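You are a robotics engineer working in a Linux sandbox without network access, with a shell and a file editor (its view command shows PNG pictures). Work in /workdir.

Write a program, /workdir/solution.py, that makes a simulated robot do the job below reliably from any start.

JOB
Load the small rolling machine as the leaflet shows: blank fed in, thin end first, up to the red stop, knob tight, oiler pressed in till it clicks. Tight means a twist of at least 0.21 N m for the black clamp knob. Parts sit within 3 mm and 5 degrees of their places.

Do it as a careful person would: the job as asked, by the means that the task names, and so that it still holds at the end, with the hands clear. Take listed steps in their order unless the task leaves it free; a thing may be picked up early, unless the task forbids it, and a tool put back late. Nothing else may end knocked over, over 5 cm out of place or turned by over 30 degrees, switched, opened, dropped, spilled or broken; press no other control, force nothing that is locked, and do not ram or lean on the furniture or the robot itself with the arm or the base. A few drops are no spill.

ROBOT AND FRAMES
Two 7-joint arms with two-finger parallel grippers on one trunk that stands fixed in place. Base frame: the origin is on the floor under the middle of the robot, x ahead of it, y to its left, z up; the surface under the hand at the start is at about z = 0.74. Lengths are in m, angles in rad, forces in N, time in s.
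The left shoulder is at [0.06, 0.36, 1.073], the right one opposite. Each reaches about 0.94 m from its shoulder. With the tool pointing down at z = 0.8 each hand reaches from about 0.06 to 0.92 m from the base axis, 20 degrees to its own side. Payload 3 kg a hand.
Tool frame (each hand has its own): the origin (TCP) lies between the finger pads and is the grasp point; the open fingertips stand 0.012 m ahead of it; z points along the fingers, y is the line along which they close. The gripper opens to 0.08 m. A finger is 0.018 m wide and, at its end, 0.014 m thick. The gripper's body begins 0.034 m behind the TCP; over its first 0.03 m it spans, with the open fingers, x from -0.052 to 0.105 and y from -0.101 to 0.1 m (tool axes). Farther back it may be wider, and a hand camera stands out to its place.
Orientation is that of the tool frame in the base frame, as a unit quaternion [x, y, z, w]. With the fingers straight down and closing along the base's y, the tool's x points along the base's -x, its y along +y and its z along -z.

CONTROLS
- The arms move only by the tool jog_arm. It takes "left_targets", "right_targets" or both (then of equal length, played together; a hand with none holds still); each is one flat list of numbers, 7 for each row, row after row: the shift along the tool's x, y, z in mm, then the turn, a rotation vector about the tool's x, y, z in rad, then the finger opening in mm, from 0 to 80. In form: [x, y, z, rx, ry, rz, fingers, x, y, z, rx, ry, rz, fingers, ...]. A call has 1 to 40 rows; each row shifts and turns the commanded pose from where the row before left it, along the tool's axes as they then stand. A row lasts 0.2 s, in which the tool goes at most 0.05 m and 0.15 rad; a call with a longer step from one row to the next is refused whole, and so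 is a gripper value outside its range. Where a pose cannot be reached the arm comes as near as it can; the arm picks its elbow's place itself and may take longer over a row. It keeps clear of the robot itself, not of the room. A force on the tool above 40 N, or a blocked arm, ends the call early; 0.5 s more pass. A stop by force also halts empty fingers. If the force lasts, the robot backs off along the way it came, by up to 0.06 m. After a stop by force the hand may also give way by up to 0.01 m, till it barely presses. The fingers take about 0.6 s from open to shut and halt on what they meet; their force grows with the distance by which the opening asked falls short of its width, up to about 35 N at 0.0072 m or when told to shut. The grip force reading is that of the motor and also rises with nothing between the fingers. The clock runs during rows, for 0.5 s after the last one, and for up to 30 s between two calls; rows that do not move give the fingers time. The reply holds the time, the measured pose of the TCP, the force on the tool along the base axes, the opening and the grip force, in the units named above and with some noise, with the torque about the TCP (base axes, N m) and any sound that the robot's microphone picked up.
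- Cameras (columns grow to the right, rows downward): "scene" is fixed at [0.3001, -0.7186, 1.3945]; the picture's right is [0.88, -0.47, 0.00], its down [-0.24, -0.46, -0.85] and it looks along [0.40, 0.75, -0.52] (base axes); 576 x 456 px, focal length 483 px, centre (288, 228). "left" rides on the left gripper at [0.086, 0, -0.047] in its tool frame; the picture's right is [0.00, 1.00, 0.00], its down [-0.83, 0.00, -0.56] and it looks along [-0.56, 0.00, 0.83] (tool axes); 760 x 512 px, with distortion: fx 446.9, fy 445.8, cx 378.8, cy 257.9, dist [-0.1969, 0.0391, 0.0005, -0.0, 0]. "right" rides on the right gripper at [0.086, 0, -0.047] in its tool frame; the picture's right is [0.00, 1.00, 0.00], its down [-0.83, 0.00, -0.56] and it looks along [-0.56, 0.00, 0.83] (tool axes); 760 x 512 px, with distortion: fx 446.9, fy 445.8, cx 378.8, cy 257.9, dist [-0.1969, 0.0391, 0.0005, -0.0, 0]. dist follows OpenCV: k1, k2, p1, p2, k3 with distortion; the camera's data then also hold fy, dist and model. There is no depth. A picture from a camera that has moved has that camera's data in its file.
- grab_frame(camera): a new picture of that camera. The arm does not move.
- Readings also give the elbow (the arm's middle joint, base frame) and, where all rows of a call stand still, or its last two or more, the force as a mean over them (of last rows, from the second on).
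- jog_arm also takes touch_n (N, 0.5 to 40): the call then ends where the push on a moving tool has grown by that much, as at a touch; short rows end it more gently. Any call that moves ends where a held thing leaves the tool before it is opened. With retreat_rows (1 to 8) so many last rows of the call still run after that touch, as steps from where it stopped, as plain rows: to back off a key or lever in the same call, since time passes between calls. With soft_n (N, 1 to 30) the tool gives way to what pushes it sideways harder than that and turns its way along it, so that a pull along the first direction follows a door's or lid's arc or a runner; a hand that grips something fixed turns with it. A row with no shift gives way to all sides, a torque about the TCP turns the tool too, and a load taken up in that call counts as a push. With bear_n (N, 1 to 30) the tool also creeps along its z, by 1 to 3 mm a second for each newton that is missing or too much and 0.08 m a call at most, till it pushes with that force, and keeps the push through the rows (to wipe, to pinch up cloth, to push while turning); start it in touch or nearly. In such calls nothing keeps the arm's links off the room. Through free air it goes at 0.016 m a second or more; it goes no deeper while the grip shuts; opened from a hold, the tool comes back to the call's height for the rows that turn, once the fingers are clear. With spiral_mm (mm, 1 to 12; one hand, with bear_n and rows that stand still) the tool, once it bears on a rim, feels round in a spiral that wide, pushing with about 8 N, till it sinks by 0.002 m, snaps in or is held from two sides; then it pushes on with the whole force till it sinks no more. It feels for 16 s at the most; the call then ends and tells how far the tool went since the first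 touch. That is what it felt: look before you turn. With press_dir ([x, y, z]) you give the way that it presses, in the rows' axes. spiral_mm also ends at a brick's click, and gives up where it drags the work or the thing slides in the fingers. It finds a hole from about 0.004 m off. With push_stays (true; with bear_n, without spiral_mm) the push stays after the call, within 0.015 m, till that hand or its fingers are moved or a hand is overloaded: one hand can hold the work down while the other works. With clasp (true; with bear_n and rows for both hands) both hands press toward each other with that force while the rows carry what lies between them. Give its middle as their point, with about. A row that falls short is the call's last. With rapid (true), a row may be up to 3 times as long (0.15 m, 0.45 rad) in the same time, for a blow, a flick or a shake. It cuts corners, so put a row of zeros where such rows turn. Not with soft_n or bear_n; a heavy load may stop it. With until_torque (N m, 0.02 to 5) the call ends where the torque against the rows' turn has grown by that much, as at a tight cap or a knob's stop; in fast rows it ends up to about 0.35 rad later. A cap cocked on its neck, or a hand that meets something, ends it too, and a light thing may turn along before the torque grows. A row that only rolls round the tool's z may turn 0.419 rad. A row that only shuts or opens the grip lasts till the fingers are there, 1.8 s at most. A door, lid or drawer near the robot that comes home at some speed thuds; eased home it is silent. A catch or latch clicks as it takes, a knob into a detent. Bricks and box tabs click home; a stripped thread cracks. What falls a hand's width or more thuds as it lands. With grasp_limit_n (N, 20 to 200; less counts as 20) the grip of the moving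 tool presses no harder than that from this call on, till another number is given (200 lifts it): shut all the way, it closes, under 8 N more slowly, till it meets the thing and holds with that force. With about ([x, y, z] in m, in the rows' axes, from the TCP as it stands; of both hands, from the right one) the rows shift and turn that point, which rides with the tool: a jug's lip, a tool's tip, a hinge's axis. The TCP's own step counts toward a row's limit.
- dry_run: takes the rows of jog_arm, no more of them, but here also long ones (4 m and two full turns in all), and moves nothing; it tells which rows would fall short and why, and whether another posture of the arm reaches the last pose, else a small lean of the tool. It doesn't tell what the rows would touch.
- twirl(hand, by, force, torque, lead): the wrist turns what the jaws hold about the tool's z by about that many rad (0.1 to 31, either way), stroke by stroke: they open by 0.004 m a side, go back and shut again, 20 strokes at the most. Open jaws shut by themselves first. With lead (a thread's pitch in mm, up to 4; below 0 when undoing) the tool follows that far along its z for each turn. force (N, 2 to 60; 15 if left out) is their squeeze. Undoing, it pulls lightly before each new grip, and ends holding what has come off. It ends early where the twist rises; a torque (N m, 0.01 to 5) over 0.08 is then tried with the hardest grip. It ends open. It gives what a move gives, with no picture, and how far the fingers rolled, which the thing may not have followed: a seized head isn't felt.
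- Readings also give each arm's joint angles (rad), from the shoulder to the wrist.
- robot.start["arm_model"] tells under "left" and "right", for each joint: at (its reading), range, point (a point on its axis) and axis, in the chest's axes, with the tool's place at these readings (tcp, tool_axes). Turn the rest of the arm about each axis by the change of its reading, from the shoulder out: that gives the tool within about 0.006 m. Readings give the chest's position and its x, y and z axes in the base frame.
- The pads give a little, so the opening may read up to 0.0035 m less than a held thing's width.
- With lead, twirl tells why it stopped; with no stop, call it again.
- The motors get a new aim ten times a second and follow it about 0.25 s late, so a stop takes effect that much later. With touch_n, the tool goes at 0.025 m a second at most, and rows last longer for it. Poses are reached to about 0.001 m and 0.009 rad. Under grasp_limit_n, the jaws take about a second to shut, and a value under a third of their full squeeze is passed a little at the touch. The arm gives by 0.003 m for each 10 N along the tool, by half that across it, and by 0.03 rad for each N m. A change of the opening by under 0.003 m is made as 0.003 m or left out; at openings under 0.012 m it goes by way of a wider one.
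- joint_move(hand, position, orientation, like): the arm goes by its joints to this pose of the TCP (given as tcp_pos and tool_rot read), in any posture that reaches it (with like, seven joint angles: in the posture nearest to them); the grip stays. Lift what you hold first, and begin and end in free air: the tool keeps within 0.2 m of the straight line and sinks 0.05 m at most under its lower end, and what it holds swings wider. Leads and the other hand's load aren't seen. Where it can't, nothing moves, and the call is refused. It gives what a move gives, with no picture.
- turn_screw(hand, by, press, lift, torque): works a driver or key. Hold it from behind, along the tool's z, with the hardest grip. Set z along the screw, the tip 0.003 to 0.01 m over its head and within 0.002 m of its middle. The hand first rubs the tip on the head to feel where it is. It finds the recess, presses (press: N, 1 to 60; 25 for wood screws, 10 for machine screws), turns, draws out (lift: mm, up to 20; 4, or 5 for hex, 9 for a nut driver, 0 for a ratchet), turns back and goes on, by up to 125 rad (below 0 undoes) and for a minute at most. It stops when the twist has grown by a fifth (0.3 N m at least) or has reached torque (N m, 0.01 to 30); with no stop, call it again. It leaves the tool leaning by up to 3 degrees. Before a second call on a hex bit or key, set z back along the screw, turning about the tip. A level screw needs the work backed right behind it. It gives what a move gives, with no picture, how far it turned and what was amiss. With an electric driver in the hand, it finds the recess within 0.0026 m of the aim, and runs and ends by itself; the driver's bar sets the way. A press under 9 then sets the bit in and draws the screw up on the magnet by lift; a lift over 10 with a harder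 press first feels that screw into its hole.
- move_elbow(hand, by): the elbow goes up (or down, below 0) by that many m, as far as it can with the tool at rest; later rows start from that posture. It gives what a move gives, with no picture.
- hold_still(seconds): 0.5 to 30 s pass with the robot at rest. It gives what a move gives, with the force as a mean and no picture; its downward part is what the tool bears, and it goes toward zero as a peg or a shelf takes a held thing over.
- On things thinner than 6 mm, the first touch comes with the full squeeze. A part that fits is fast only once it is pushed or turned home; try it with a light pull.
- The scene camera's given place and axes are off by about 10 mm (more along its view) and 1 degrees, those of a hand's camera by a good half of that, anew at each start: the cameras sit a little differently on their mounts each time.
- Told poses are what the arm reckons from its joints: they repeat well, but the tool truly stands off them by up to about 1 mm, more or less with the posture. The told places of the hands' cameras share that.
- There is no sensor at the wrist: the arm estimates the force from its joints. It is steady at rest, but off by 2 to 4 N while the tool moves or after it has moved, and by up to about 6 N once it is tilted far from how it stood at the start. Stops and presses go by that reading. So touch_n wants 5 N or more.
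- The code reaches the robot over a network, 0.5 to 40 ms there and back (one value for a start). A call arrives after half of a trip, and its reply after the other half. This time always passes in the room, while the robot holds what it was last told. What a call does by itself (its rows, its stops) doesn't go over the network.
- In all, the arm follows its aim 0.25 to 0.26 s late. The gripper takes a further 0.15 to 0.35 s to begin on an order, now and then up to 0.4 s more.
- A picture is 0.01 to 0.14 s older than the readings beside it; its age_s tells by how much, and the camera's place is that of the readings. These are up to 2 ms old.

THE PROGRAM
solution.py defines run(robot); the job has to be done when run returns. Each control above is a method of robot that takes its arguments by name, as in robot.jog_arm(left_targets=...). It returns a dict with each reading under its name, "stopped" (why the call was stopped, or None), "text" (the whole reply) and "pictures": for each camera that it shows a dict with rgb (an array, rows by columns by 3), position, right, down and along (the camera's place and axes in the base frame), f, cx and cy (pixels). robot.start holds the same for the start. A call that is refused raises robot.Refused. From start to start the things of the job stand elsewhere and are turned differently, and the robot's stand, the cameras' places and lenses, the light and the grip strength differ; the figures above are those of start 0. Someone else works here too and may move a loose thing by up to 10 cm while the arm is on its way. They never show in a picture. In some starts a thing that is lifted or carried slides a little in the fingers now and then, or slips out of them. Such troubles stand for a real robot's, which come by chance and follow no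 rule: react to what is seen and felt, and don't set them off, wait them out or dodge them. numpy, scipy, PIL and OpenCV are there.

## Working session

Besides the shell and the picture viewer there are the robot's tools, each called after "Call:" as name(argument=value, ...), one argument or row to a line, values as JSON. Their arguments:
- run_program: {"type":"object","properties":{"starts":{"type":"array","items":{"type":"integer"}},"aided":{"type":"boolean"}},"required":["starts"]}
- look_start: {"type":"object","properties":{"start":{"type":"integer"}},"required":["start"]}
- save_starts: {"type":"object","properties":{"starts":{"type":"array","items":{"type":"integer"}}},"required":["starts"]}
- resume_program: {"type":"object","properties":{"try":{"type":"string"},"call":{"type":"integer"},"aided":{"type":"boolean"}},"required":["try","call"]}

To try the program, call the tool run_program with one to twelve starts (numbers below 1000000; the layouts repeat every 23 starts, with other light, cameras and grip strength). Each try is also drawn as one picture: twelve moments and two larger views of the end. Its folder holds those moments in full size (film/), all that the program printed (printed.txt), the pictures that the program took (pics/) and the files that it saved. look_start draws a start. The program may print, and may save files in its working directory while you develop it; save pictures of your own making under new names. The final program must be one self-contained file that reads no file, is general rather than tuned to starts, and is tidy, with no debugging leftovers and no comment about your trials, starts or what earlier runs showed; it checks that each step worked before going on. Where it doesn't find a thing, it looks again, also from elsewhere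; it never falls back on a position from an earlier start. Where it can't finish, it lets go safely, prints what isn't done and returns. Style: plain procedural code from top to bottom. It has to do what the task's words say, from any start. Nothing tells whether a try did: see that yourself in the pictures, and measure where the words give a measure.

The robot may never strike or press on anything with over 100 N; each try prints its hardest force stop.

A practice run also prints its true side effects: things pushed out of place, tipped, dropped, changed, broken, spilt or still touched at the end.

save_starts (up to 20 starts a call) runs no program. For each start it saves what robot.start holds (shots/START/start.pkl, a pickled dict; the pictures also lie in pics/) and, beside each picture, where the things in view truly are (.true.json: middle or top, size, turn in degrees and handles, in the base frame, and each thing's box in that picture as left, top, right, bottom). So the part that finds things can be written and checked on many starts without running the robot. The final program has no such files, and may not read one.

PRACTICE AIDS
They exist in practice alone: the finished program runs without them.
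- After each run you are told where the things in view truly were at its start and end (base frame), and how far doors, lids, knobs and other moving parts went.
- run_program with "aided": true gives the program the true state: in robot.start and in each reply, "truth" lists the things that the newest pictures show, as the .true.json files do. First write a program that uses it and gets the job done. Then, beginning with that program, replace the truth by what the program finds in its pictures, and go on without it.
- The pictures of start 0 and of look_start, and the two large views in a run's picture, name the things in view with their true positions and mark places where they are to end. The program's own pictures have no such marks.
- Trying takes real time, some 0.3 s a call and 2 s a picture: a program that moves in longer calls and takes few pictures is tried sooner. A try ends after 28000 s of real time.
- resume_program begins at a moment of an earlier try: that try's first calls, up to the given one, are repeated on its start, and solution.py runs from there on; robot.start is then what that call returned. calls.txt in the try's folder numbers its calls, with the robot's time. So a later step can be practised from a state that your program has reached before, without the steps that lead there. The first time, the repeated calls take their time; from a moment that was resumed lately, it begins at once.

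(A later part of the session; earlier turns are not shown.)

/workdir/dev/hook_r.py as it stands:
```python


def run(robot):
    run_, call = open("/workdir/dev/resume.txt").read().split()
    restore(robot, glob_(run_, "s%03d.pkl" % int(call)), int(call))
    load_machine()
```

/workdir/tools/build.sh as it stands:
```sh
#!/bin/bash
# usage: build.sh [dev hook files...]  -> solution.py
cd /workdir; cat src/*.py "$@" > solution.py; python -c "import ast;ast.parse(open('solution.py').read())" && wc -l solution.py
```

```bash
cd /workdir; cat src/80_act.py
```

```text
# ---------------------------------------------------------------- keeping track of the parts

SEEN = 0.3                            # the merit from which a fit counts
FINE = [(3, 5), (3, 0), (2, 0), (2, 0)]
SEARCH_ORDER = ("pusher", "stop", "front rest", "rear rest", "guard", "blank", "bush", "oiler", "knob")
FEED = 120.0                          # the blank is laid down so far short of the stop
WAY_IN = {"bush": (-18, 3), "blank": (-FEED - 25, 5), "knob": (-3, 11), "oiler": (-3, 6)}    # along each one's own axis


def place_of(name):
    return SCENE["machine"] @ PLACES[name]


def is_round(name):
    return SECTORS[kind(name)] == 36


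def apart(name, pose, other):
    """How far two poses of a part differ, in mm and in degrees, leaving out turns that change nothing."""
    distance = np.linalg.norm(middle_of(name, pose) - middle_of(name, other))
    if is_round(name):
        return distance, angle_between(pose[:3, 2], other[:3, 2])
    return distance, min(miss(twin, other)[1] for twin in twins(kind(name), pose))


def nearest_twin(name, pose, to, any_turn=False):
    """The pose among those that look like this one that is turned least from another."""
    if is_round(name) or any_turn:
        return frame(pose[:3, 3], upright(to, EZ, pose[:3, 2])[:3, :3])
    return min(twins(kind(name), pose), key=lambda twin: miss(twin, to)[1])


def steadied(views):
    """The machine as these views have it, which were taken near one another and share the arm's small error."""
    return refine(MACHINE, SCENE["machine"], views, surroundings()[1:], [1, 1, 1, 6e-4, 6e-4, 1.5e-3], FINE,
                  pivot=views[-1]["tool"][:3, 3])


def lose(name):
    LAST_SEEN[name] = middle_of(name, PARTS.pop(name))


def fit_near(name, guesses, views):
    """The best fit of a part on the machine, close to one of these poses."""
    model, others = model_of(name), surroundings(name)
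    spread = [1.5, 1.5, 1.5, *np.array([0.3, 0.3, 3]) / model["radius"]]
    return max((judge(kind(name), refine(model, guess, views, others, spread, FINE), views, others) for guess in guesses),
               key=lambda fit: fit["evidence"])


def find(name, views, near=None):
    """Looks for a part in these views, and notes where it is; one that was seen before may be on its way into its place."""
    fits = [fit for fit in search(kind(name), views, surroundings(), near) if fit["evidence"] > 50]
    if name in LAST_SEEN:
        ways = product(np.arange(*WAY_IN.get(name, (0, 1)), 3), (0, 20, 40) if name == "knob" else (0,))
        fits.append(fit_near(name, [place_of(name) @ shift(0, 0, z) @ turn(EZ, yaw) for z, yaw in ways], views))
    for fit in sorted(fits, key=lambda f: -f["evidence"]):
        log("   find", name, "%.2f %.0f" % (fit["merit"], fit["evidence"]), p6(fit["pose"]))
        if fit["merit"] > SEEN:
            PARTS[name] = fit["pose"]
            return True
    return False


def views_round(point):
    """Pictures of one spot from several sides, taken by the nearer hand."""
    hand = min(JAWS, key=lambda h: np.linalg.norm(point - SHOULDER[h]))
    sides = [(0, 78, 330), (55, 58, 330), (0, 45, 330), (-55, 58, 330)]
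    views = [view for side in sides for view in look_at(hand, point, *side)]
    for view in views:
        view["off"] = inv(camera(view)) @ SCENE["machine"] @ inv(steadied([view])) @ camera(view)
    return views


def shows(view, name):
    """Whether a view takes in enough of a part, where it is thought to be, to tell if it is there."""
    return len(seen_edges(model_of(name), PARTS[name], view, surroundings(name))[0]) >= 50


def review(views, names):
    """Fits these parts anew where the views show enough of them; one that has gone counts as missing."""
    for name in names:
        others = surroundings(name)
        shown = sum(len(seen_edges(model_of(name), PARTS[name], view, others)[0]) for view in views)
        if shown > 0.8 * sum(len(seen_edges(model_of(name), PARTS[name], {**view, "fingers": []}, [])[0]) for view in views) \
                and any(project(view, carry(PARTS[name], model_of(name)["corners"]))[1].all() for view in views):
            fit = best_fit(kind(name), [PARTS[name]], views, others)
            log("   review", name, "%.2f" % fit["merit"], np.round(apart(name, fit["pose"], PARTS[name]), 1))
            if fit["merit"] < 0.15:
                lose(name)


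def find_missing():
    """Looks for each part that is not where it was thought to be: first nearby, then all over the bench."""
    for name in [n for n in SEARCH_ORDER if n not in PARTS]:
        if name in LAST_SEEN:
            views = views_round(np.array([*LAST_SEEN[name][:2], SCENE["bench"] + 20]))
            review(views, loose_parts())
            if find(name, views, LAST_SEEN[name]):
                continue
        views = survey()
        review(views, loose_parts())
        if not find(name, views):
            raise Trouble(f"the {name} is not to be seen")
    if len(PARTS) < len(PLACES):
        find_missing()


# ---------------------------------------------------------------- picking up

def feel(hand, target, force, stride=2.0):
    """Goes slowly to a pose, and stops where it meets something."""
    return follow(hand, line(AIM[hand], target, stride), touch_n=force)


def lower(hand, target):
    """Goes down among things, to a pose on the way to which nothing should be met."""
    if feel(hand, target, 10, 5) and miss(tool_pose(hand), target)[0] > 3.5:
        raise Trouble(f"the {hand} hand met something on its way down")


def lift_needed(hand, tool, obstacles, margin):
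    """By how much a tool pose must be raised to keep all that goes with it above these obstacles."""
    points = np.vstack([body_points(hand, tool[None])[0], carry(tool, load_points(hand))])
    return max((height_at(obstacles, points) + margin - points[:, 2]).max(), 0.0)


def hover(hand, tool):
    """The pose above this one from which the hand travels."""
    lowest = carry(tool, load_points(hand))[:, 2].min()
    return raised(tool, max(SCENE["bench"] + TRAVEL_Z - lowest, 30))


def rise(hand):
    """Lifts the hand straight up to the height at which it travels."""
    start = AIM[hand]
    move(hand, line(start, raised(start, 14), 7) + line(raised(start, 14), hover(hand, start), 30), still=1)


def look_again(name, views):
    """Fits a part anew to close views, the last of which has to bear it out."""
    fit = best_fit(kind(name), [PARTS[name]], views, surroundings(name))
    fit = judge(kind(name), fit["pose"], views[-1:], surroundings(name))
    log("   again", name, "%.2f" % fit["merit"], p6(fit["pose"]), np.round(apart(name, fit["pose"], PARTS[name]), 2))
    if fit["merit"] < SEEN:
        lose(name)
        raise Trouble(f"the {name} is no longer where it was")
    PARTS[name] = fit["pose"]


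def askew(plan):
    return apart(plan["name"], PARTS[plan["name"]], plan["start"])[1] > 4


def approach(plan):
    """Brings the open hand close over the part, with a look at it and its neighbours; gives the tool pose that grips it."""
    name, hand = plan["name"], plan["hand"]
    expected, tool = PARTS[name], plan["start"] @ inv(plan["in_hand"])
    before = tool @ shift(0, 0, -plan["back"])
    JAWS[hand] = max(plan["opening"], 64)
    travel(hand, hover(hand, before))
    views = [snap(hand)]
    if not shows(views[0], name):
        views = look_at(hand, middle_of(name), 0, 70, 280) or views
        travel(hand, hover(hand, before))
    look_again(name, views)
    review(views, [n for n in loose_parts() if n != name and np.linalg.norm(middle_of(n) - tool[:3, 3]) < 220])
    if len(PARTS) < len(PLACES):
        raise Trouble("a part has been moved")
    low = max(lift_needed(hand, before, obstacle_map(surroundings())[..., -2], 12), 40 - plan["back"])
    if low < tool_pose(hand)[2, 3] - before[2, 3] - 20:
        move(hand, line(AIM[hand], raised(before, low), 14), still=1)
        views.append(snap(hand))
        if shows(views[-1], name):
            look_again(name, views)
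    if max(apart(name, PARTS[name], expected)) > 5:
        raise Trouble(f"the {name} lies otherwise than it seemed")
    return nearest_twin(name, PARTS[name], expected) @ inv(expected) @ tool


def pick(plan):
    """Takes the part as planned, and lifts it."""
    name, hand = plan["name"], plan["hand"]
    wider = 9.0 if askew(plan) else 3.5
    tool = approach(plan)
    before = tool @ shift(0, 0, -plan["back"])
    set_jaws(hand, plan["opening"])
    move(hand, line(AIM[hand], raised(before, lift_needed(hand, before, obstacle_map(surroundings())[..., 3], 4)), 14))
    lose(name)
    stopped = follow(hand, line(AIM[hand], before, 4.5) + line(before, tool, 4.5), touch_n=9)
    slide = inv(tool_pose(hand)) @ tool
    log("   down", stopped, p6(inv(slide)), reading(hand, "force"))
    if stopped and np.linalg.norm(slide[:3, 3]) > 3.5:
        follow(hand, line(AIM[hand], AIM[hand] @ shift(0, 0, -plan["back"]), 5))
        raise Trouble(f"the fingers met something on their way to the {name}")
    set_jaws(hand, 0)
    log("   grip", width(hand), plan["width"], reading(hand, "grip_force"), reading(hand, "force"))
    if not -4.5 < width(hand) - plan["width"] < wider:
        set_jaws(hand, plan["opening"])
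        follow(hand, line(AIM[hand], before, 5))
        raise Trouble(f"the fingers did not close on the {name} as they should")
    HELD[hand] = name, frame(slide[:3, 3] * (1, 0, 1), rot(rotvec(slide) * EY)) @ plan["in_hand"]    # the pads line it up
    if plan["back"] and feel(hand, before, 15, 4):
        raise Trouble(f"the {name} is caught")
    rise(hand)


# ---------------------------------------------------------------- putting down

def held_pose(hand):
    return tool_pose(hand) @ HELD[hand][1]


def tool_for(hand, pose):
    """The tool pose that brings the held part to this pose."""
    return pose @ inv(HELD[hand][1])


def look_at_load(hand):
    """Fits the held part's pose in the hand to a new picture; gives that view, in which the part hides things."""
    name, in_hand = HELD[hand]
    view = snap(hand)
    tool, model, others = view["tool"], model_of(name), surroundings()
    twist = 0.02 if name in ("stop", "guard", "knob") else 0.004

    def fit_from(slide_x, slide_z, pitch, play):
        guess = tool @ shift(slide_x, 0, slide_z) @ turn(EY, pitch) @ in_hand
        spread = [play, 0.5, play, 0.003, 0.0015 * play ** 3, twist]
        pose = refine(model, guess, [view], others, spread, [(4, 14)] * (play > 1) + FINE, tool[:3, :3], tool[:3, 3])
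        return judge(kind(name), pose, [view], others)

    firm = fit_from(0, 0, 0, 1)
    slid = max((fit_from(-0.85 * far, 0.5 * far, pitch, 3) for far in (-3, 0, 3) for pitch in (-5, 0, 5)), key=lambda f: f["evidence"])
    log("   in hand", name, "%.2f %.2f" % (firm["merit"], slid["merit"]), p6(inv(tool) @ firm["pose"] @ inv(in_hand)), p6(inv(tool) @ slid["pose"] @ inv(in_hand)))
    if max(firm["merit"], slid["merit"]) < 0.45:
        slid = max([slid] + [fit_from(x, z, pitch, 3) for x in (-6, 0, 6) for z in (-4, 3, 10) for pitch in (-30, -15, 0, 15, 30)],
                   key=lambda f: f["evidence"])
        log("   slid", name, "%.2f" % slid["merit"], p6(inv(tool) @ slid["pose"] @ inv(in_hand)))
    fit = slid if slid["merit"] > firm["merit"] + 0.08 else firm
    if fit["merit"] > 0.2:
        HELD[hand] = name, inv(tool) @ fit["pose"]
    return {**view, "fingers": view["fingers"] + [({**model, "slack": -1.0}, held_pose(hand))]}


def bring(plan, way, depth):
    """Brings the held part before the plan's end, which it is to enter by depth along way; gives that end as last seen."""
    hand, name = plan["hand"], plan["name"]
    in_machine, before = inv(SCENE["machine"]) @ plan["end"], frame(-way * (depth + 4))
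    travel(hand, hover(hand, tool_for(hand, before @ plan["end"])))
    views = []
    for _ in range(5):
        views.append(look_at_load(hand))
        machine = steadied(views[:2])
        log("   machine", carry(machine @ inv(SCENE["machine"]), plan["end"][:3, 3]) - plan["end"][:3, 3], p6(inv(SCENE["machine"]) @ machine)[3:])
        goal = nearest_twin(name, machine @ in_machine, held_pose(hand), name == "knob")
        off = miss(held_pose(hand), before @ goal)
        log("   off", np.round(off, 2))
        if off[0] < 3 and off[1] < 1.5:
            return goal
        if not hand_fits(hand, tool_for(hand, goal), plan["release"]):
            break
        ready = tool_for(hand, before @ goal)
        above = raised(ready, max(tool_pose(hand)[2, 3] - ready[2, 3], 8))
        move(hand, line(AIM[hand], above))
        lower(hand, raised(ready, 6))
        move(hand, [ready], still=1)
    raise Trouble(f"the {name} has slid too far in the fingers")


def pecks(step_u, step_v, step_turn, count):
    """Small shifts across a way, and turns about it, the smallest first."""
    grid = np.mgrid[-4:5, -4:5, -3:4].reshape(3, -1).T
    grid = grid[((grid == 0) | (np.array([step_u, step_v, step_turn]) > 0)).all(1)]
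    return grid[np.argsort(np.linalg.norm(grid * (1, 1.01, 1.1), axis=1), kind="stable")][:count] * (step_u, step_v, step_turn)


def short_of(hand, goal, way):
    return (goal[:3, 3] - held_pose(hand)[:3, 3]) @ way


def find_opening(hand, goal, way, depth, sure, tries, pivot=(0, 0, 0)):
    """Touches the held part to its opening, a little off each time, till it goes in by sure; gives the goal as found."""
    across = SCENE["machine"][:3, 0]
    centre = frame(carry(goal, pivot))
    for number, (u, v, angle) in enumerate(tries):
        aim = frame(u * across + v * np.cross(across, way)) @ centre @ turn(way, angle) @ inv(centre) @ goal
        clear = frame(-way * (depth + 2.5 - short_of(hand, aim, way) + (AIM[hand] - tool_pose(hand))[:3, 3] @ way)) @ AIM[hand]
        if number % 5 == 4:
            move(hand, line(AIM[hand], clear), still=1)
            look_at_load(hand)
        move(hand, [clear] + line(clear, tool_for(hand, frame(-way * (depth + 2.5)) @ aim)))
        stopped = feel(hand, tool_for(hand, frame(-way * (depth - sure - 2)) @ aim), 6, 2.2)
        log("   peck", np.round((u, v, angle), 2), bool(stopped), "in %.1f" % (depth - short_of(hand, aim, way)), p6(held_pose(hand) @ inv(aim) @ frame(aim[:3, 3])) - np.r_[aim[:3, 3], 0, 0, 0], reading(hand, "force"))
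        if short_of(hand, aim, way) < depth - sure:
            return aim
    move(hand, line(AIM[hand], tool_for(hand, frame(-way * (depth + 4)) @ goal), 5))
    raise Trouble(f"the {HELD[hand][0]} does not go into its place")


def push_home(hand, goal, way, force):
    """Pushes the held part on till it seats."""
    stopped = feel(hand, tool_for(hand, frame(way * force / 2.5) @ goal), force, 1.5)
    log("   home", bool(stopped), "short %.1f" % short_of(hand, goal, way), reading(hand, "force"))
    look_at_load(hand)
    if short_of(hand, goal, way) > 2.3:
        raise Trouble(f"the {HELD[hand][0]} has not seated")


def let_go(hand, opening):
    """Opens the jaws, notes where the part was left, and lifts the hand clear; gives a view of the part."""
    follow(hand, line(AIM[hand], tool_pose(hand)))
    name, pose = HELD[hand][0], held_pose(hand)
    del HELD[hand]
    PARTS[name] = pose
    set_jaws(hand, opening)
    move(hand, line(AIM[hand], raised(AIM[hand], 25), 7), still=1)
    view = snap(hand)
    rise(hand)
    return view


def set_down(plan):
    """Stands or lays the held part on the bench, and sees how it has come to rest."""
    hand, name = plan["hand"], plan["name"]
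    goal = bring(plan, -EZ, 4)
    feel(hand, tool_for(hand, raised(goal, -4)), 6, 1.5)
    look_again(name, [let_go(hand, plan["release"])])


def set_down_roughly(plan):
    """Sets a part that was taken askew on the bench, to be looked for there."""
    hand, tool = plan["hand"], tool_for(plan["hand"], plan["end"])
    travel(hand, hover(hand, tool))
    lower(hand, raised(tool, 14))
    feel(hand, raised(tool, -4), 6, 1.5)
    let_go(hand, max(plan["release"], width(hand) + 14))
    lose(plan["name"])


def put_back(hand):
    """Puts what the hand holds down on the bench, if the arm can."""
    name = HELD[hand][0]
    look_at_load(hand)
    poses = np.array([twin for pose in set_down_poses(name) for twin in twins(kind(name), pose)])
    tools = poses @ inv(HELD[hand][1])
    cost = ease(hand, tools)
    best = np.argsort(cost)[:150]
    tight, openings = room_for(hand, tools[best], np.full(len(best), width(hand)), obstacle_map(surroundings()))
    k = (cost[best] + tight).argmin()
    if np.isinf(cost[best[k]] + tight[k]):
        raise Trouble(f"there is no place to put the {name} down")
    set_down({"hand": hand, "name": name, "end": poses[best[k]], "release": openings[k]})


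# ---------------------------------------------------------------- pushing with the shut fingers

def fingers_at(name, points, way, reach):
    """The best hand and pose for touching one of these points and pushing on along way so far, with their cost."""
    azimuth = np.degrees(np.arctan2(way[1], way[0]))
    stances = np.array([turn(EY, -lean) @ turn(EX, side) @ turn(EZ, azimuth + yaw) @ DOWN @ shift(0, 0, -7)
                        for lean in range(0, 46, 5) for side in (0, -20, 20) for yaw in (0, 90, 180, 270)])
    tips = FINGER_SKIN[FINGER_SKIN[:, 2] >= 0]
    stances[:, :3, 3] -= np.outer((carry_all(stances, np.vstack([tips, tips * (1, -1, 1)])) @ way).max(1), way)
    tools = np.vstack([frame(point) @ stances for point in points])
    beside = obstacle_map(surroundings(name))
    checks = [(frame(-way * 8) @ tools, obstacle_map(surroundings()))]
    checks += [(frame(way * s) @ tools, beside) for s in np.linspace(0, reach, 8)]
    costs = {}
    for hand in JAWS:
        gaps = np.min([np.minimum(gap_of(near, body_points(hand, there), 0.7), gap_of(near, carry_all(there, finger_points(0)), 0))
                       for there, near in checks], 0)
        costs[hand] = np.max([ease(hand, there) for there, _ in checks], 0) + np.where(gaps > 0, 10 / gaps.clip(min=1), np.inf)
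        costs[hand] += (tools[:, 2, 3] - tools[:, 2, 3].min()) / 10
    hand = min(costs, key=lambda h: costs[h].min())
    return costs[hand].min(), hand, tools[costs[hand].argmin()]


def pushes(name):
    """Straight pushes that bring a part into more room, the best first: the gain, the way and the length of each."""
    heights, points = height_map(surroundings(name)), carry(PARTS[name], SKINS[kind(name)])
    ground = cv2.erode(heights, np.ones((7, 7)))
    sunk = (height_at(ground, points) - points[:, 2]).clip(0) + 2
    grid = np.dstack(np.meshgrid(*[corner + np.arange(size) for corner, size in zip(MAP_CORNER, MAP_SIZE)], indexing="ij"))
    room = ndimage.distance_transform_edt(over_bench(grid) & (heights < points[:, 2].min() - SCENE["bench"] + 8)).clip(max=50)
    lengths, found = np.arange(0, 161, 5), []
    for way in map(heading, range(0, 360, 10)):
        moved = points + lengths[:, None, None] * way
        free = ((height_at(ground, moved) - moved[..., 2] < sunk) & (over_bench(moved) >= over_bench(points))).all(1).cumprod()
        away = np.min([np.linalg.norm(moved.mean(1)[:, :2] - SHOULDER[hand][:2], axis=1) for hand in JAWS], 0)
        worth = height_at(room, moved).mean(1) - 0.2 * (away - 740).clip(0) - 0.04 * lengths
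        found += [(worth[k] - worth[0], way, lengths[k]) for k in (3, 6, 10, 15, 20, 26, 32) if free[k]]
    return sorted(found, key=lambda push: -push[0])


def plan_nudge(name):
    """The best push for which the fingers can get behind the part: the hand, its pose at the touch, and the shift."""
    points, middle = carry(PARTS[name], SKINS[kind(name)]), middle_of(name)
    best = -np.inf, None
    for gain, way, length in pushes(name)[:60]:
        if gain - 2 < best[0]:
            break
        strip = points[np.abs((points - middle) @ np.cross(EZ, way)) < 14]
        rear = strip[(strip - middle) @ way < ((strip - middle) @ way).min() + 8]
        low, high = rear[:, 2].min(), rear[:, 2].max()
        touch = (middle + way * ((rear - middle) @ way).min()) * (1, 1, 0)
        cost, hand, tool = fingers_at(name, [touch + EZ * z for z in np.linspace(min(low + 7, high), min(low + 30, high), 3)], way, length)
        log("   push", "%.1f" % gain, way, length, "%.1f" % cost)
        best = max(best, (gain - cost, (hand, tool, way * length)), key=lambda push: push[0])
    if best[1] is None:
        lose(name)
        raise Trouble(f"the {name} can neither be taken nor pushed")
    return best[1]


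def nudge(name):
    """Pushes a part that cannot be taken into more room, to be looked for there."""
    hand, tool, push = plan_nudge(name)
    behind = frame(-8 * unit(push)) @ tool
    JAWS[hand] = 0.0
    travel(hand, hover(hand, behind))
    lose(name)
    lower(hand, behind)
    feel(hand, frame(push) @ tool, 12, 4)
    LAST_SEEN[name] += tool_pose(hand)[:3, 3] - tool[:3, 3]
    move(hand, line(AIM[hand], frame(-6 * unit(push)) @ tool_pose(hand), 3))
    rise(hand)
```

```bash
cd /workdir; cat src/90_job.py; cat tools/lib.py tools/ed.py tools/lg tools/close.py
```

```text
# ---------------------------------------------------------------- making room

FUMBLES = {}                          # for each part, how often in a row it could not be picked up
AWKWARD = 11.0                        # the cost from which it is worth moving another part out of the way


def covered(name, pose, margin, left_out):
    """Whether another loose part stands over this one at that pose, or within the margin of doing so."""
    heights = height_map([(model_of(n), PARTS[n]) for n in loose_parts() if n != name and n not in left_out])
    points = carry(pose, SKINS[kind(name)])
    return (height_at(widened(heights, margin), points) > points[:, 2].clip(SCENE["bench"]) + 12).any()


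def taking_cost(name, left_out=()):
    return np.inf if covered(name, PARTS[name], 0, left_out) else least(start_options(name, left_out))


def fitting_cost(name, left_out=()):
    if covered(name, drop_off(name), 30 if name == "blank" else 12, left_out):
        return np.inf
    return least(end_options(name, left_out))


def neighbours(name, pose, within):
    """The other loose parts that come so near to this one at that pose, the nearest first."""
    points = carry(pose, SKINS[kind(name)][::7])[:, None, :2]
    gaps = {other: np.linalg.norm(points - carry(PARTS[other], SKINS[kind(other)][::7])[:, :2], axis=-1).min()
            for other in loose_parts() if other != name}
    return sorted([other for other in gaps if gaps[other] < within], key=gaps.get)


def hindrance(name, pose, cost_of):
    """The loose part without which it would be clearly easier to handle this one at that pose, if there is one."""
    cost = cost_of(name)
    near = neighbours(name, pose, 150) if cost > AWKWARD else []
    for left_out in [[other] for other in near] + [near] * (len(near) > 1):
        if cost_of(name, left_out) < cost - 3:
            return left_out[0]
    return None


def hemmed_in_by(name):
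    """A later part that would be hard to take once this one is fitted, if there is one."""
    for other in neighbours(name, place_of(name), 110):
        now = taking_cost(other, loose_parts())
        lying, PARTS[name] = PARTS[name], place_of(name)
        DONE.append(name)
        then = taking_cost(other, loose_parts())
        PARTS[DONE.pop()] = lying
        if then > max(AWKWARD, now + 3):
            return other
    return None


def next_move(name):
    """The next move toward getting this part fitted: the part to move, the plan for it, and how that ends."""
    other = hindrance(name, drop_off(name), fitting_cost) or hemmed_in_by(name)
    mover = other or name
    for _ in range(2):
        mover = hindrance(mover, PARTS[mover], taking_cost) or mover
    starts, aside = start_options(mover), other or mover != name
    if np.isinf(least(starts)) or FUMBLES.get(mover, 0) >= 3:
        return mover, None, nudge
    ends = end_options(mover, loose_parts() if aside else ())
    direct = best_move(mover, starts, ends)
    if aside or np.isinf(direct["cost"]) or askew(direct):
        direct = {"cost": np.inf}
    detour = by_way_of_bench(mover, starts, ends) if direct["cost"] > 9 else {"cost": np.inf}
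    log("   plan", name, "via", other, mover, direct.get("hand"), "direct %.1f detour %.1f" % (direct["cost"], detour["cost"]))
    if np.isinf(min(direct["cost"], detour["cost"])):
        return mover, None, nudge
    if direct["cost"] < detour["cost"] + 3:
        return mover, direct, put_in
    return mover, detour, set_down_roughly if askew(detour) else set_down


def choose_rest():
    """The two rests are alike: the one that is easier to take goes in first."""
    rests = ["front rest", "rear rest"]
    if not any(started(name) for name in rests) and taking_cost(rests[1]) < taking_cost(rests[0]):
        PARTS.update(zip(rests, [PARTS[name] for name in reversed(rests)]))


# ---------------------------------------------------------------- the job

TRIES = 10                            # attempts at one step before it is given up


def work_on(name):
    """One attempt to get a part fitted, from wherever it is."""
    free_hands()
    for _ in range(6):
        find_missing()
        if name == "front rest" and "rear rest" not in DONE:
            choose_rest()
        if started(name):
            mark_("finish " + name)
            return FINISH[name]() if name in FINISH else None
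        mover, plan, finish = next_move(name)
        if plan is None:
            FUMBLES[mover] = 0
            nudge(mover)
        else:
            FUMBLES[mover] = FUMBLES.get(mover, 0) + 1
            pick(plan)
            FUMBLES[mover] = 0
            finish(plan)
    raise Trouble(f"the {name} has not got to its place")


def free_hands():
    """After a trouble: puts down what is still held, and lifts both hands clear."""
    for hand in JAWS:
        if hand in HELD:
            if feel(hand, hover(hand, tool_pose(hand)), 14, 4):
                let_go(hand, width(hand) + 12)
            else:
                put_back(hand)
        elif miss(tool_pose(hand), hover(hand, tool_pose(hand)))[0] > 31 or JAWS[hand] < width(hand) - 4:
            if JAWS[hand] < width(hand) - 4:
                set_jaws(hand, width(hand) + 12)
            rise(hand)


def get_bearings(views):
    """Looks the bench over, and finds the machine, the leaflet and the parts; the views so far tell where to look."""
    free_hands()
    for hand in JAWS:
        find_mount(hand, views)
    SCENE["machine"] = spot_machine(views, SCENE["bench"])[1]
    views[:] = survey()
    machine = calibrate(spot_machine(views, SCENE["bench"])[1], views, [])
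    log(p6(machine), [p6(m) for m in MOUNT.values()], edge_support(MACHINE, machine, views, []))
    if edge_support(MACHINE, machine, views, [])[0] < SEEN:
        raise Trouble("the machine is not to be seen")
    SCENE.update(machine=machine, bench=machine[2, 3])
    SCENE.update(leaflet=find_leaflet(views), top=find_top(views))
    for name in SEARCH_ORDER:
        find(name, views)


def inspect():
    """Looks the loaded machine over; a part that is not in its place counts as not done."""
    views = views_round(carry(SCENE["machine"], (0, -200, 60))) + views_round(carry(SCENE["machine"], (0, 0, 80)))
    for name in PLACES:
        fit = best_fit(kind(name), [PARTS[name]], views, surroundings(name))
        PARTS[name] = fit["pose"]
        log("   inspect", name, "%.2f" % fit["merit"], np.round(apart(name, fit["pose"], place_of(name)), 1))
        if fit["merit"] < 0.2 or not in_place(name):
            DONE.remove(name)
            lose(name)


def attempt(what, step, *arguments):
    """Runs a step, and tells whether it went without trouble."""
    try:
        step(*arguments)
    except Trouble as trouble:
        log("TROUBLE", trouble)
        print(f"{what}: {trouble}")
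        return False
    return True


def load_machine():
    """Works through the leaflet, trying each step again after a trouble, and looks the result over."""
    tries = dict.fromkeys(PLACES, 0)
    while len(DONE) < len(PLACES):
        name = next(n for n in PLACES if n not in DONE)
        tries[name] += 1
        if tries[name] > TRIES:
            return
        mark_(name)
        if attempt(name, work_on, name):
            DONE.append(name)
        if len(DONE) == len(PLACES):
            attempt("last look", inspect)


def withdraw():
    free_hands()
    for hand in JAWS:
        park(hand)


def run(robot):
    views = connect(robot)
    if any(attempt("first look", get_bearings, views) for _ in range(3)):
        load_machine()
    if not any(attempt("withdrawing", withdraw) for _ in range(3)):
        print("The hands could not be drawn clear.")
    left = [name for name in PLACES if name not in DONE]
    print(f"Not done: {', '.join(left)}." if left else "The machine is loaded.")
import sys,pickle,glob,json,time,os
def log(*a): pass
exec(compile(''.join(open(f).read() for f in sorted(glob.glob('/workdir/src/*.py'))),'/tmp/all.py','exec'))
open('/tmp/all.py','w').write(''.join(open(f).read() for f in sorted(glob.glob('/workdir/src/*.py'))))
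sys.path.insert(0,'/workdir/tools')
from mont import mont
np.set_printoptions(suppress=True,precision=2,linewidth=190)
def truth(s):
    T={}
    for c in ['scene','left','right']:
        for t in json.load(open(f'/workdir/shots/{s%23}/pics/000_{c}.true.json'))['things']: T[(t['name'],tuple(t['centre']))]=t
    return list(T.values())
def start_views(s):
    d=pickle.load(open(f'/workdir/shots/{s}/start.pkl','rb'))
    return [make_view(h,d['pictures'][h],frame(np.array(d[h+'_tcp_pos'])*1000,Rotation.from_quat(d[h+'_tool_rot']).as_matrix()),80) for h in('left','right')]
def overlay(v,things,z=1,box=None):
    im=cv2.resize(v['rgb'].clip(0,255).astype(np.uint8)[:,:,::-1],None,fx=z,fy=z,interpolation=cv2.INTER_CUBIC)
    for k,(m,p) in enumerate(things):
        _,_,px,n=seen_edges(m,p,v,things[:k]+things[k+1:])
        for a in px: cv2.circle(im,tuple(np.round(((a+0.5)*z-0.5)*16).astype(int)),10,(255,0,255),-1,cv2.LINE_AA,4)
    if box is not None: im=im[max(0,box[1]*z):box[3]*z,max(0,box[0]*z):box[2]*z]
    return im
def classim(v):
    c=colours(v);im=np.zeros(v['rgb'].shape,np.uint8);im[:]=(255,0,255)
    for k,col in dict(bench=(120,170,190),grey=(200,200,200),black=(0,0,0),gold=(0,220,255),red=(0,0,255),green=(0,200,0),blue=(255,0,0)).items(): im[c[k]]=col
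    im[~v['free']]//=2
    return im
def load_view(f,state=False):
    d=pickle.load(open(f,'rb'));p=dict(d['picture']);p['rgb']=cv2.imdecode(p['rgb'],1)
    if state:
        for k in ('MOUNT','SCENE','PARTS','HELD','BENCH_TINT'): globals()[k].clear();globals()[k].update(d[k])
    return make_view(d['hand'],p,d['tool'],d['opening'])
SHOULDER.update(left=np.array([60,360,1073.]),right=np.array([60,-360,1073.]))
class Fake:
    "kinematic stand-in for offline path tests"
    class Refused(Exception): pass
    def __init__(s,n):
        s.start=pickle.load(open(f'/workdir/shots/{n}/start.pkl','rb'));s.r=dict(s.start);s.rows=0;s.log=[]
    def jog_arm(s,**k):
        for h in('left','right'):
            if h+'_targets' not in k: continue
            P=frame(np.array(s.r[h+'_tcp_pos'])*1000,Rotation.from_quat(s.r[h+'_tool_rot']).as_matrix())
            for r in np.reshape(k[h+'_targets'],(-1,7)):
                assert np.linalg.norm(r[:3])<=50 and np.linalg.norm(r[3:6])<=0.15,r
                P=nudged(P,r[:6]);s.rows+=1;a=posture(h,P[None]);s.log.append((a['reach'][0],abs(a['roll'][0]),a['bend'][0]))
            s.r[h+'_tcp_pos']=P[:3,3]/1000;s.r[h+'_tool_rot']=Rotation.from_matrix(P[:3,:3]).as_quat();s.r[h+'_grip_width']=r[6]/1000
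        return dict(s.r)
    def grab_frame(s,camera): return s.start
MXY={0:(785,150),1:(835,0),2:(785,200),3:(785,-200),4:(835,150),5:(785,200),6:(785,0),7:(785,100),8:(785,150),9:(835,150),10:(785,150),11:(785,100),12:(785,150),13:(835,150),14:(785,50),15:(785,50),16:(835,0),17:(785,50),18:(835,100),19:(785,100),20:(835,0),21:(835,50),22:(785,100)}
SURV={int(d.split('start')[1]):d for d in sorted(glob.glob('/workdir/runs/00[789]_start*')+glob.glob('/workdir/runs/010_start*'))}
def reset():
    for h in MOUNT: MOUNT[h]=np.eye(4)
    BENCH_TINT.clear();PARTS.clear();HELD.clear();SCENE.update(bench=740.,machine=None,leaflet=None)
def load_survey(s):
    reset();vs=[load_view(f'{SURV[s]}/v{i:03d}.pkl') for i in range(12)]
    return vs
def p6(P): return np.r_[P[:3,3],np.degrees(rotvec(P))]
KIND={'green vee rest':'rest','red depth stop':'stop','bronze guide bush':'bush','short steel blank':'blank','blue pusher block':'pusher','clear die guard':'guard','black clamp knob':'knob','brass drip oiler':'oiler'}
def true_pose(t):
    k=KIND[t['name']];y=t['yaw']
    if k in('rest','pusher','guard'): R=turn(EZ,y+90)
    elif k in('stop','knob'): R=turn(EZ,y+(30 if k=='knob' else 0))
    elif k=='bush': R=turn(EZ,y-90)@turn(EX,90+t['tilt'])
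    elif k=='blank': R=turn(EZ,y-90)@turn(EX,90)
    else: R=turn(EZ,(y if t['centre'][2]<0.755 else -90)-90)@turn(EX,90)
    return shift(*(np.array(t['centre'])*1000-carry(R,MODELS[k]['middle'])))@R
def true_parts(s):
    P={}
    for t in truth(s):
        if t['name'] in KIND:
            k=KIND[t['name']]
            P[('front rest' if 'front rest' not in P else 'rear rest') if k=='rest' else k]=true_pose(t)
    return P
def perr(k,A,B):
    d=carry(A,MODELS[k]['middle'])-carry(B,MODELS[k]['middle'])
    a=angle_between(A[:3,2],B[:3,2]) if SECTORS[k]==36 else min(miss(A@turn(EZ,360/SECTORS[k]*i),B)[1] for i in range(SECTORS[k]))
    return d,a
def calibrated(s):
    vs=load_survey(s)
    for h in MOUNT: find_mount(h,vs[:2])
    for v in vs[:2]: colours(v)
    SCENE['machine']=calibrate(spot_machine(vs[2:],740.)[1],vs[2:],[]);SCENE['bench']=SCENE['machine'][2,3]
    return vs[2:]
def true_scene(s):
    reset();SCENE['machine']=shift(*MXY[s%23],740);PARTS.update(true_parts(s))
    L={0:(1088,42,-89),1:(1052,-205,-91),3:(1029,-472,-91),5:(1089,4,-95),7:(1115,-67,-89),8:(1026,-52,-85),13:(1024,12,-99),14:(1058,-151,-88),15:(980,-283,-94),21:(1091,-197,-72),22:(1055,-82,-95)}
    for t in truth(s):
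        if t['name']=='leaflet': L[s]=(t['centre'][0]*1000,t['centre'][1]*1000,t['yaw'])
    x,y,a=L.get(s,(MXY[s][0]+240,MXY[s][1]-190,-90))
    SCENE['leaflet']=shift(x,y,740)@turn(EZ,a+90)@shift(-95,0,0)
    m=PLAN-MXY[s];SCENE['top']=(m[...,0]>-265)&(m[...,0]<300)&(m[...,1]>-560)&(m[...,1]<400)
def lean(T): return angle_between(T[:3,2],-EZ)

def load_state(f):
    d=pickle.load(open(f,'rb'))
    for k in ('MOUNT','SCENE','PARTS','HELD','BENCH_TINT','JAWS','AIM','LAST_SEEN'):
        if k in d: globals()[k].clear();globals()[k].update(d[k])
    DONE[:]=d.get('DONE',[])
def mark_(*a): pass
def getviews(run,c0,c1):
    import re
    d=glob.glob(f'/workdir/runs/{run}*')[0];ns=[]
    for l in open(d+'/log.txt'):
        m=re.match(r'\s*[\d.]+ #(\d+)\s+\[view (\d+)',l)
        if m and c0<=int(m[1])<=c1: ns.append(int(m[2]))
    views=[load_view(d+f'/v{n:03d}.pkl',True) for n in ns]
    DONE[:]=pickle.load(open(d+f'/v{ns[-1]:03d}.pkl','rb'))['DONE']
    for view in views: view["off"] = inv(camera(view)) @ SCENE["machine"] @ inv(steadied([view])) @ camera(view)
    return views
def rehearse(n,k=5,quiet=False):
    out=''
    for _ in range(k):
        t=time.time()
        try:
            m,p,fin=next_move(n)
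            if p is None:
                h,T,push=plan_nudge(m);PARTS[m]=frame(push)@PARTS[m];out+=' nudge(%s,%s,lean %.0f)'%(m,push.round(),lean(T))
            else:
                T=p['start']@inv(p['in_hand']);PARTS[m]=p['end']
                out+=' %s(%s %s %.1f lean %.0f>%.0f tilt %.0f)'%(fin.__name__,m,p['hand'][0],p['cost'],lean(T),lean(p['end']@inv(p['in_hand'])),angle_between(p['end'][:3,2],EZ))
            out+=' %.0fs'%(time.time()-t)
            if fin is put_in: break
        except Trouble as e: out+=' !!%s'%e;break
    return out
def sub(f,a,b,n=1):
    s=open(f).read();assert s.count(a)>=1,(f,a);open(f,'w').write(s.replace(a,b) if n==0 else s.replace(a,b,n))
G='src/10_geom.py';M='src/20_models.py';V='src/30_see.py';R='src/40_room.py';O='src/50_move.py';F='src/60_find.py';P='src/70_plan.py';A='src/80_act.py';S='src/85_steps.py';J='src/90_job.py'
#!/bin/bash
# lg RUN[_startS] [from-pattern] [width]
f=$(ls -d /workdir/runs/$1* | head -1)/log.txt
grep -v "TOUCH \[\]\|\[view" $f | sed 's/  */ /g; s/\[ /[/g; s/ \]/]/g; s/stopped in row [0-9]* ([a-z]* hand): the force on the tool changed by as much as was asked[^[]*/TOUCH /' | awk -v p="$2" 'p==""||index($0,p){f=1} f' | cut -c1-${3:-170}
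exec(open('/workdir/tools/lib.py').read())
def draw(v,pts,z,box,im=None,col=(255,0,255)):
    if im is None: im=cv2.resize((v['rgb'].clip(0,255)/255)**0.7*255,None,fx=z,fy=z,interpolation=cv2.INTER_CUBIC).clip(0,255).astype(np.uint8)[:,:,::-1].copy()
    for a in project(v,pts)[0]: cv2.circle(im,tuple(np.round(((a+0.5)*z-0.5)*16).astype(int)),26,col,-1,cv2.LINE_AA,4)
    return im
def crop(im,z,box): return im[max(0,box[1]*z):box[3]*z,max(0,box[0]*z):box[2]*z]
def load(run,n):
    v=load_view(glob.glob(f'/workdir/runs/{run}*')[0]+f'/v{n:03d}.pkl',True)
    held=[(model_of(nm),v['tool']@ih) for nm,ih in HELD.values()]
    SCENE['machine']=steadied([{**v,'fingers':v['fingers']+held}])
    return v,held
def around(v,pts,m=12):
    p=project(v,pts)[0];return [int(x) for x in (*np.maximum(p.min(0)-m,0),*np.minimum(p.max(0)+m,(760,512)))]
def tile(ims,h=520):
    cv2.imwrite('/tmp/o.png',np.hstack([cv2.resize(i,None,fx=h/i.shape[0],fy=h/i.shape[0],interpolation=cv2.INTER_AREA) for i in ims]))
def show(v,model,pose,z=6,m=12,others=None):
    _,pts,_,_=seen_edges(model,pose,v,[] if others is None else others)
    return crop(draw(v,pts,z,None),z,around(v,carry(pose,model['corners']),m))
import re
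def views_of(run,c0,c1):
    out=[]
    for l in open(glob.glob(f'/workdir/runs/{run}*')[0]+'/log.txt'):
        m=re.match(r'\s*[\d.]+ #(\d+)\s+\[view (\d+)',l)
        if m and c0<=int(m[1])<=c1: out.append(int(m[2]))
    return out
```

```bash
cd /workdir; ls runs/027*/s*.pkl | tr '\n' ' '; echo "027_start17 84" > dev/resume.txt; tools/build.sh dev/hook_log.py dev/hook_r.py
```

```text
runs/027_start12/s022.pkl runs/027_start12/s047.pkl runs/027_start12/s115.pkl runs/027_start12/s138.pkl runs/027_start12/s169.pkl runs/027_start12/s179.pkl runs/027_start12/s201.pkl runs/027_start12/s212.pkl runs/027_start12/s239.pkl runs/027_start12/s264.pkl runs/027_start12/s348.pkl runs/027_start12/s349.pkl runs/027_start12/s372.pkl runs/027_start12/s383.pkl runs/027_start12/s435.pkl runs/027_start14/s022.pkl runs/027_start14/s047.pkl runs/027_start14/s094.pkl runs/027_start14/s106.pkl runs/027_start14/s136.pkl runs/027_start14/s166.pkl runs/027_start14/s196.pkl runs/027_start14/s226.pkl runs/027_start14/s256.pkl runs/027_start14/s286.pkl runs/027_start14/s316.pkl runs/027_start14/s346.pkl runs/027_start17/s022.pkl runs/027_start17/s049.pkl runs/027_start17/s075.pkl runs/027_start17/s084.pkl runs/027_start17/s092.pkl runs/027_start17/s100.pkl runs/027_start17/s108.pkl runs/027_start17/s116.pkl runs/027_start17/s124.pkl runs/027_start17/s132.pkl runs/027_start17/s140.pkl runs/027_start17/s148.pkl runs/027_start4/s022.pkl runs/027_start4/s046.pkl runs/027_start4/s073.pkl runs/027_start4/s096.pkl runs/027_start4/s127.pkl runs/027_start4/s137.pkl runs/027_start4/s145.pkl runs/027_start4/s147.pkl runs/027_start4/s155.pkl runs/027_start4/s157.pkl runs/027_start4/s165.pkl runs/027_start4/s167.pkl runs/027_start4/s175.pkl runs/027_start4/s177.pkl runs/027_start4/s185.pkl runs/027_start4/s187.pkl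 runs/027_start4/s195.pkl runs/027_start4/s197.pkl runs/027_start4/s205.pkl runs/027_start4/s215.pkl runs/027_start4/s223.pkl runs/027_start4/s225.pkl runs/027_start4/s233.pkl 2291 solution.py
```

Call:
resume_program(
  try="runs/027_start17",
  call=84,
)

```text
start 17: the program ran to its end; ended at 1110 s after 503 calls; force stops 0; side effects: pusher block on the floor; picture: runs/028_start17/film.png
truly, at the start (base frame, m): green vee rest middle [0.545, 0.017, 0.769], turned -1.0 degrees; green vee rest middle [0.611, -0.028, 0.769], turned 18.0 degrees; red depth stop middle [0.624, 0.21, 0.796], turned -81.0 degrees; bronze guide bush middle [0.568, 0.248, 0.756], turned -124.0 degrees; short steel blank middle [0.685, -0.17, 0.766], turned -90.0 degrees; blue pusher block middle [0.612, -0.334, 0.774], turned -78.0 degrees; clear die guard middle [0.853, -0.406, 0.803], turned 174.0 degrees; black clamp knob middle [0.604, -0.265, 0.752], turned -87.0 degrees; brass drip oiler middle [0.602, -0.106, 0.752], turned -133.0 degrees
truly, at the end (base frame, m): green vee rest middle [0.785, -0.147, 0.785], turned 90.0 degrees; green vee rest middle [0.785, -0.051, 0.785], turned 90.0 degrees; red depth stop middle [0.785, 0.139, 0.812], turned -90.0 degrees; bronze guide bush middle [0.785, 0.037, 0.81], turned -90.0 degrees; short steel blank middle [0.785, -0.022, 0.81], turned -90.0 degrees; blue pusher block middle [0.772, -0.246, 0.026], turned -163.0 degrees; clear die guard middle [0.853, -0.406, 0.803], turned 174.0 degrees; black clamp knob middle [0.604, -0.265, 0.752], turned -87.0 degrees; brass drip oiler middle [0.602, -0.106, 0.752], turned -133.0 degrees; leaflet middle [1.061, -0.121, 0.873], turned -80.0 degrees
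stop: the stop has slipped out of the fingers
stop: the stop is no longer where it was
stop: the stop has slipped out of the fingers
pusher: the pusher does not go into its place
pusher: the pusher has slipped out of the fingers
pusher: the pusher is not to be seen
pusher: the pusher is not to be seen
pusher: the pusher is not to be seen
pusher: the pusher is not to be seen
pusher: the pusher is not to be seen
pusher: the pusher is not to be seen
pusher: the pusher is not to be seen
pusher: the pusher is not to be seen
```

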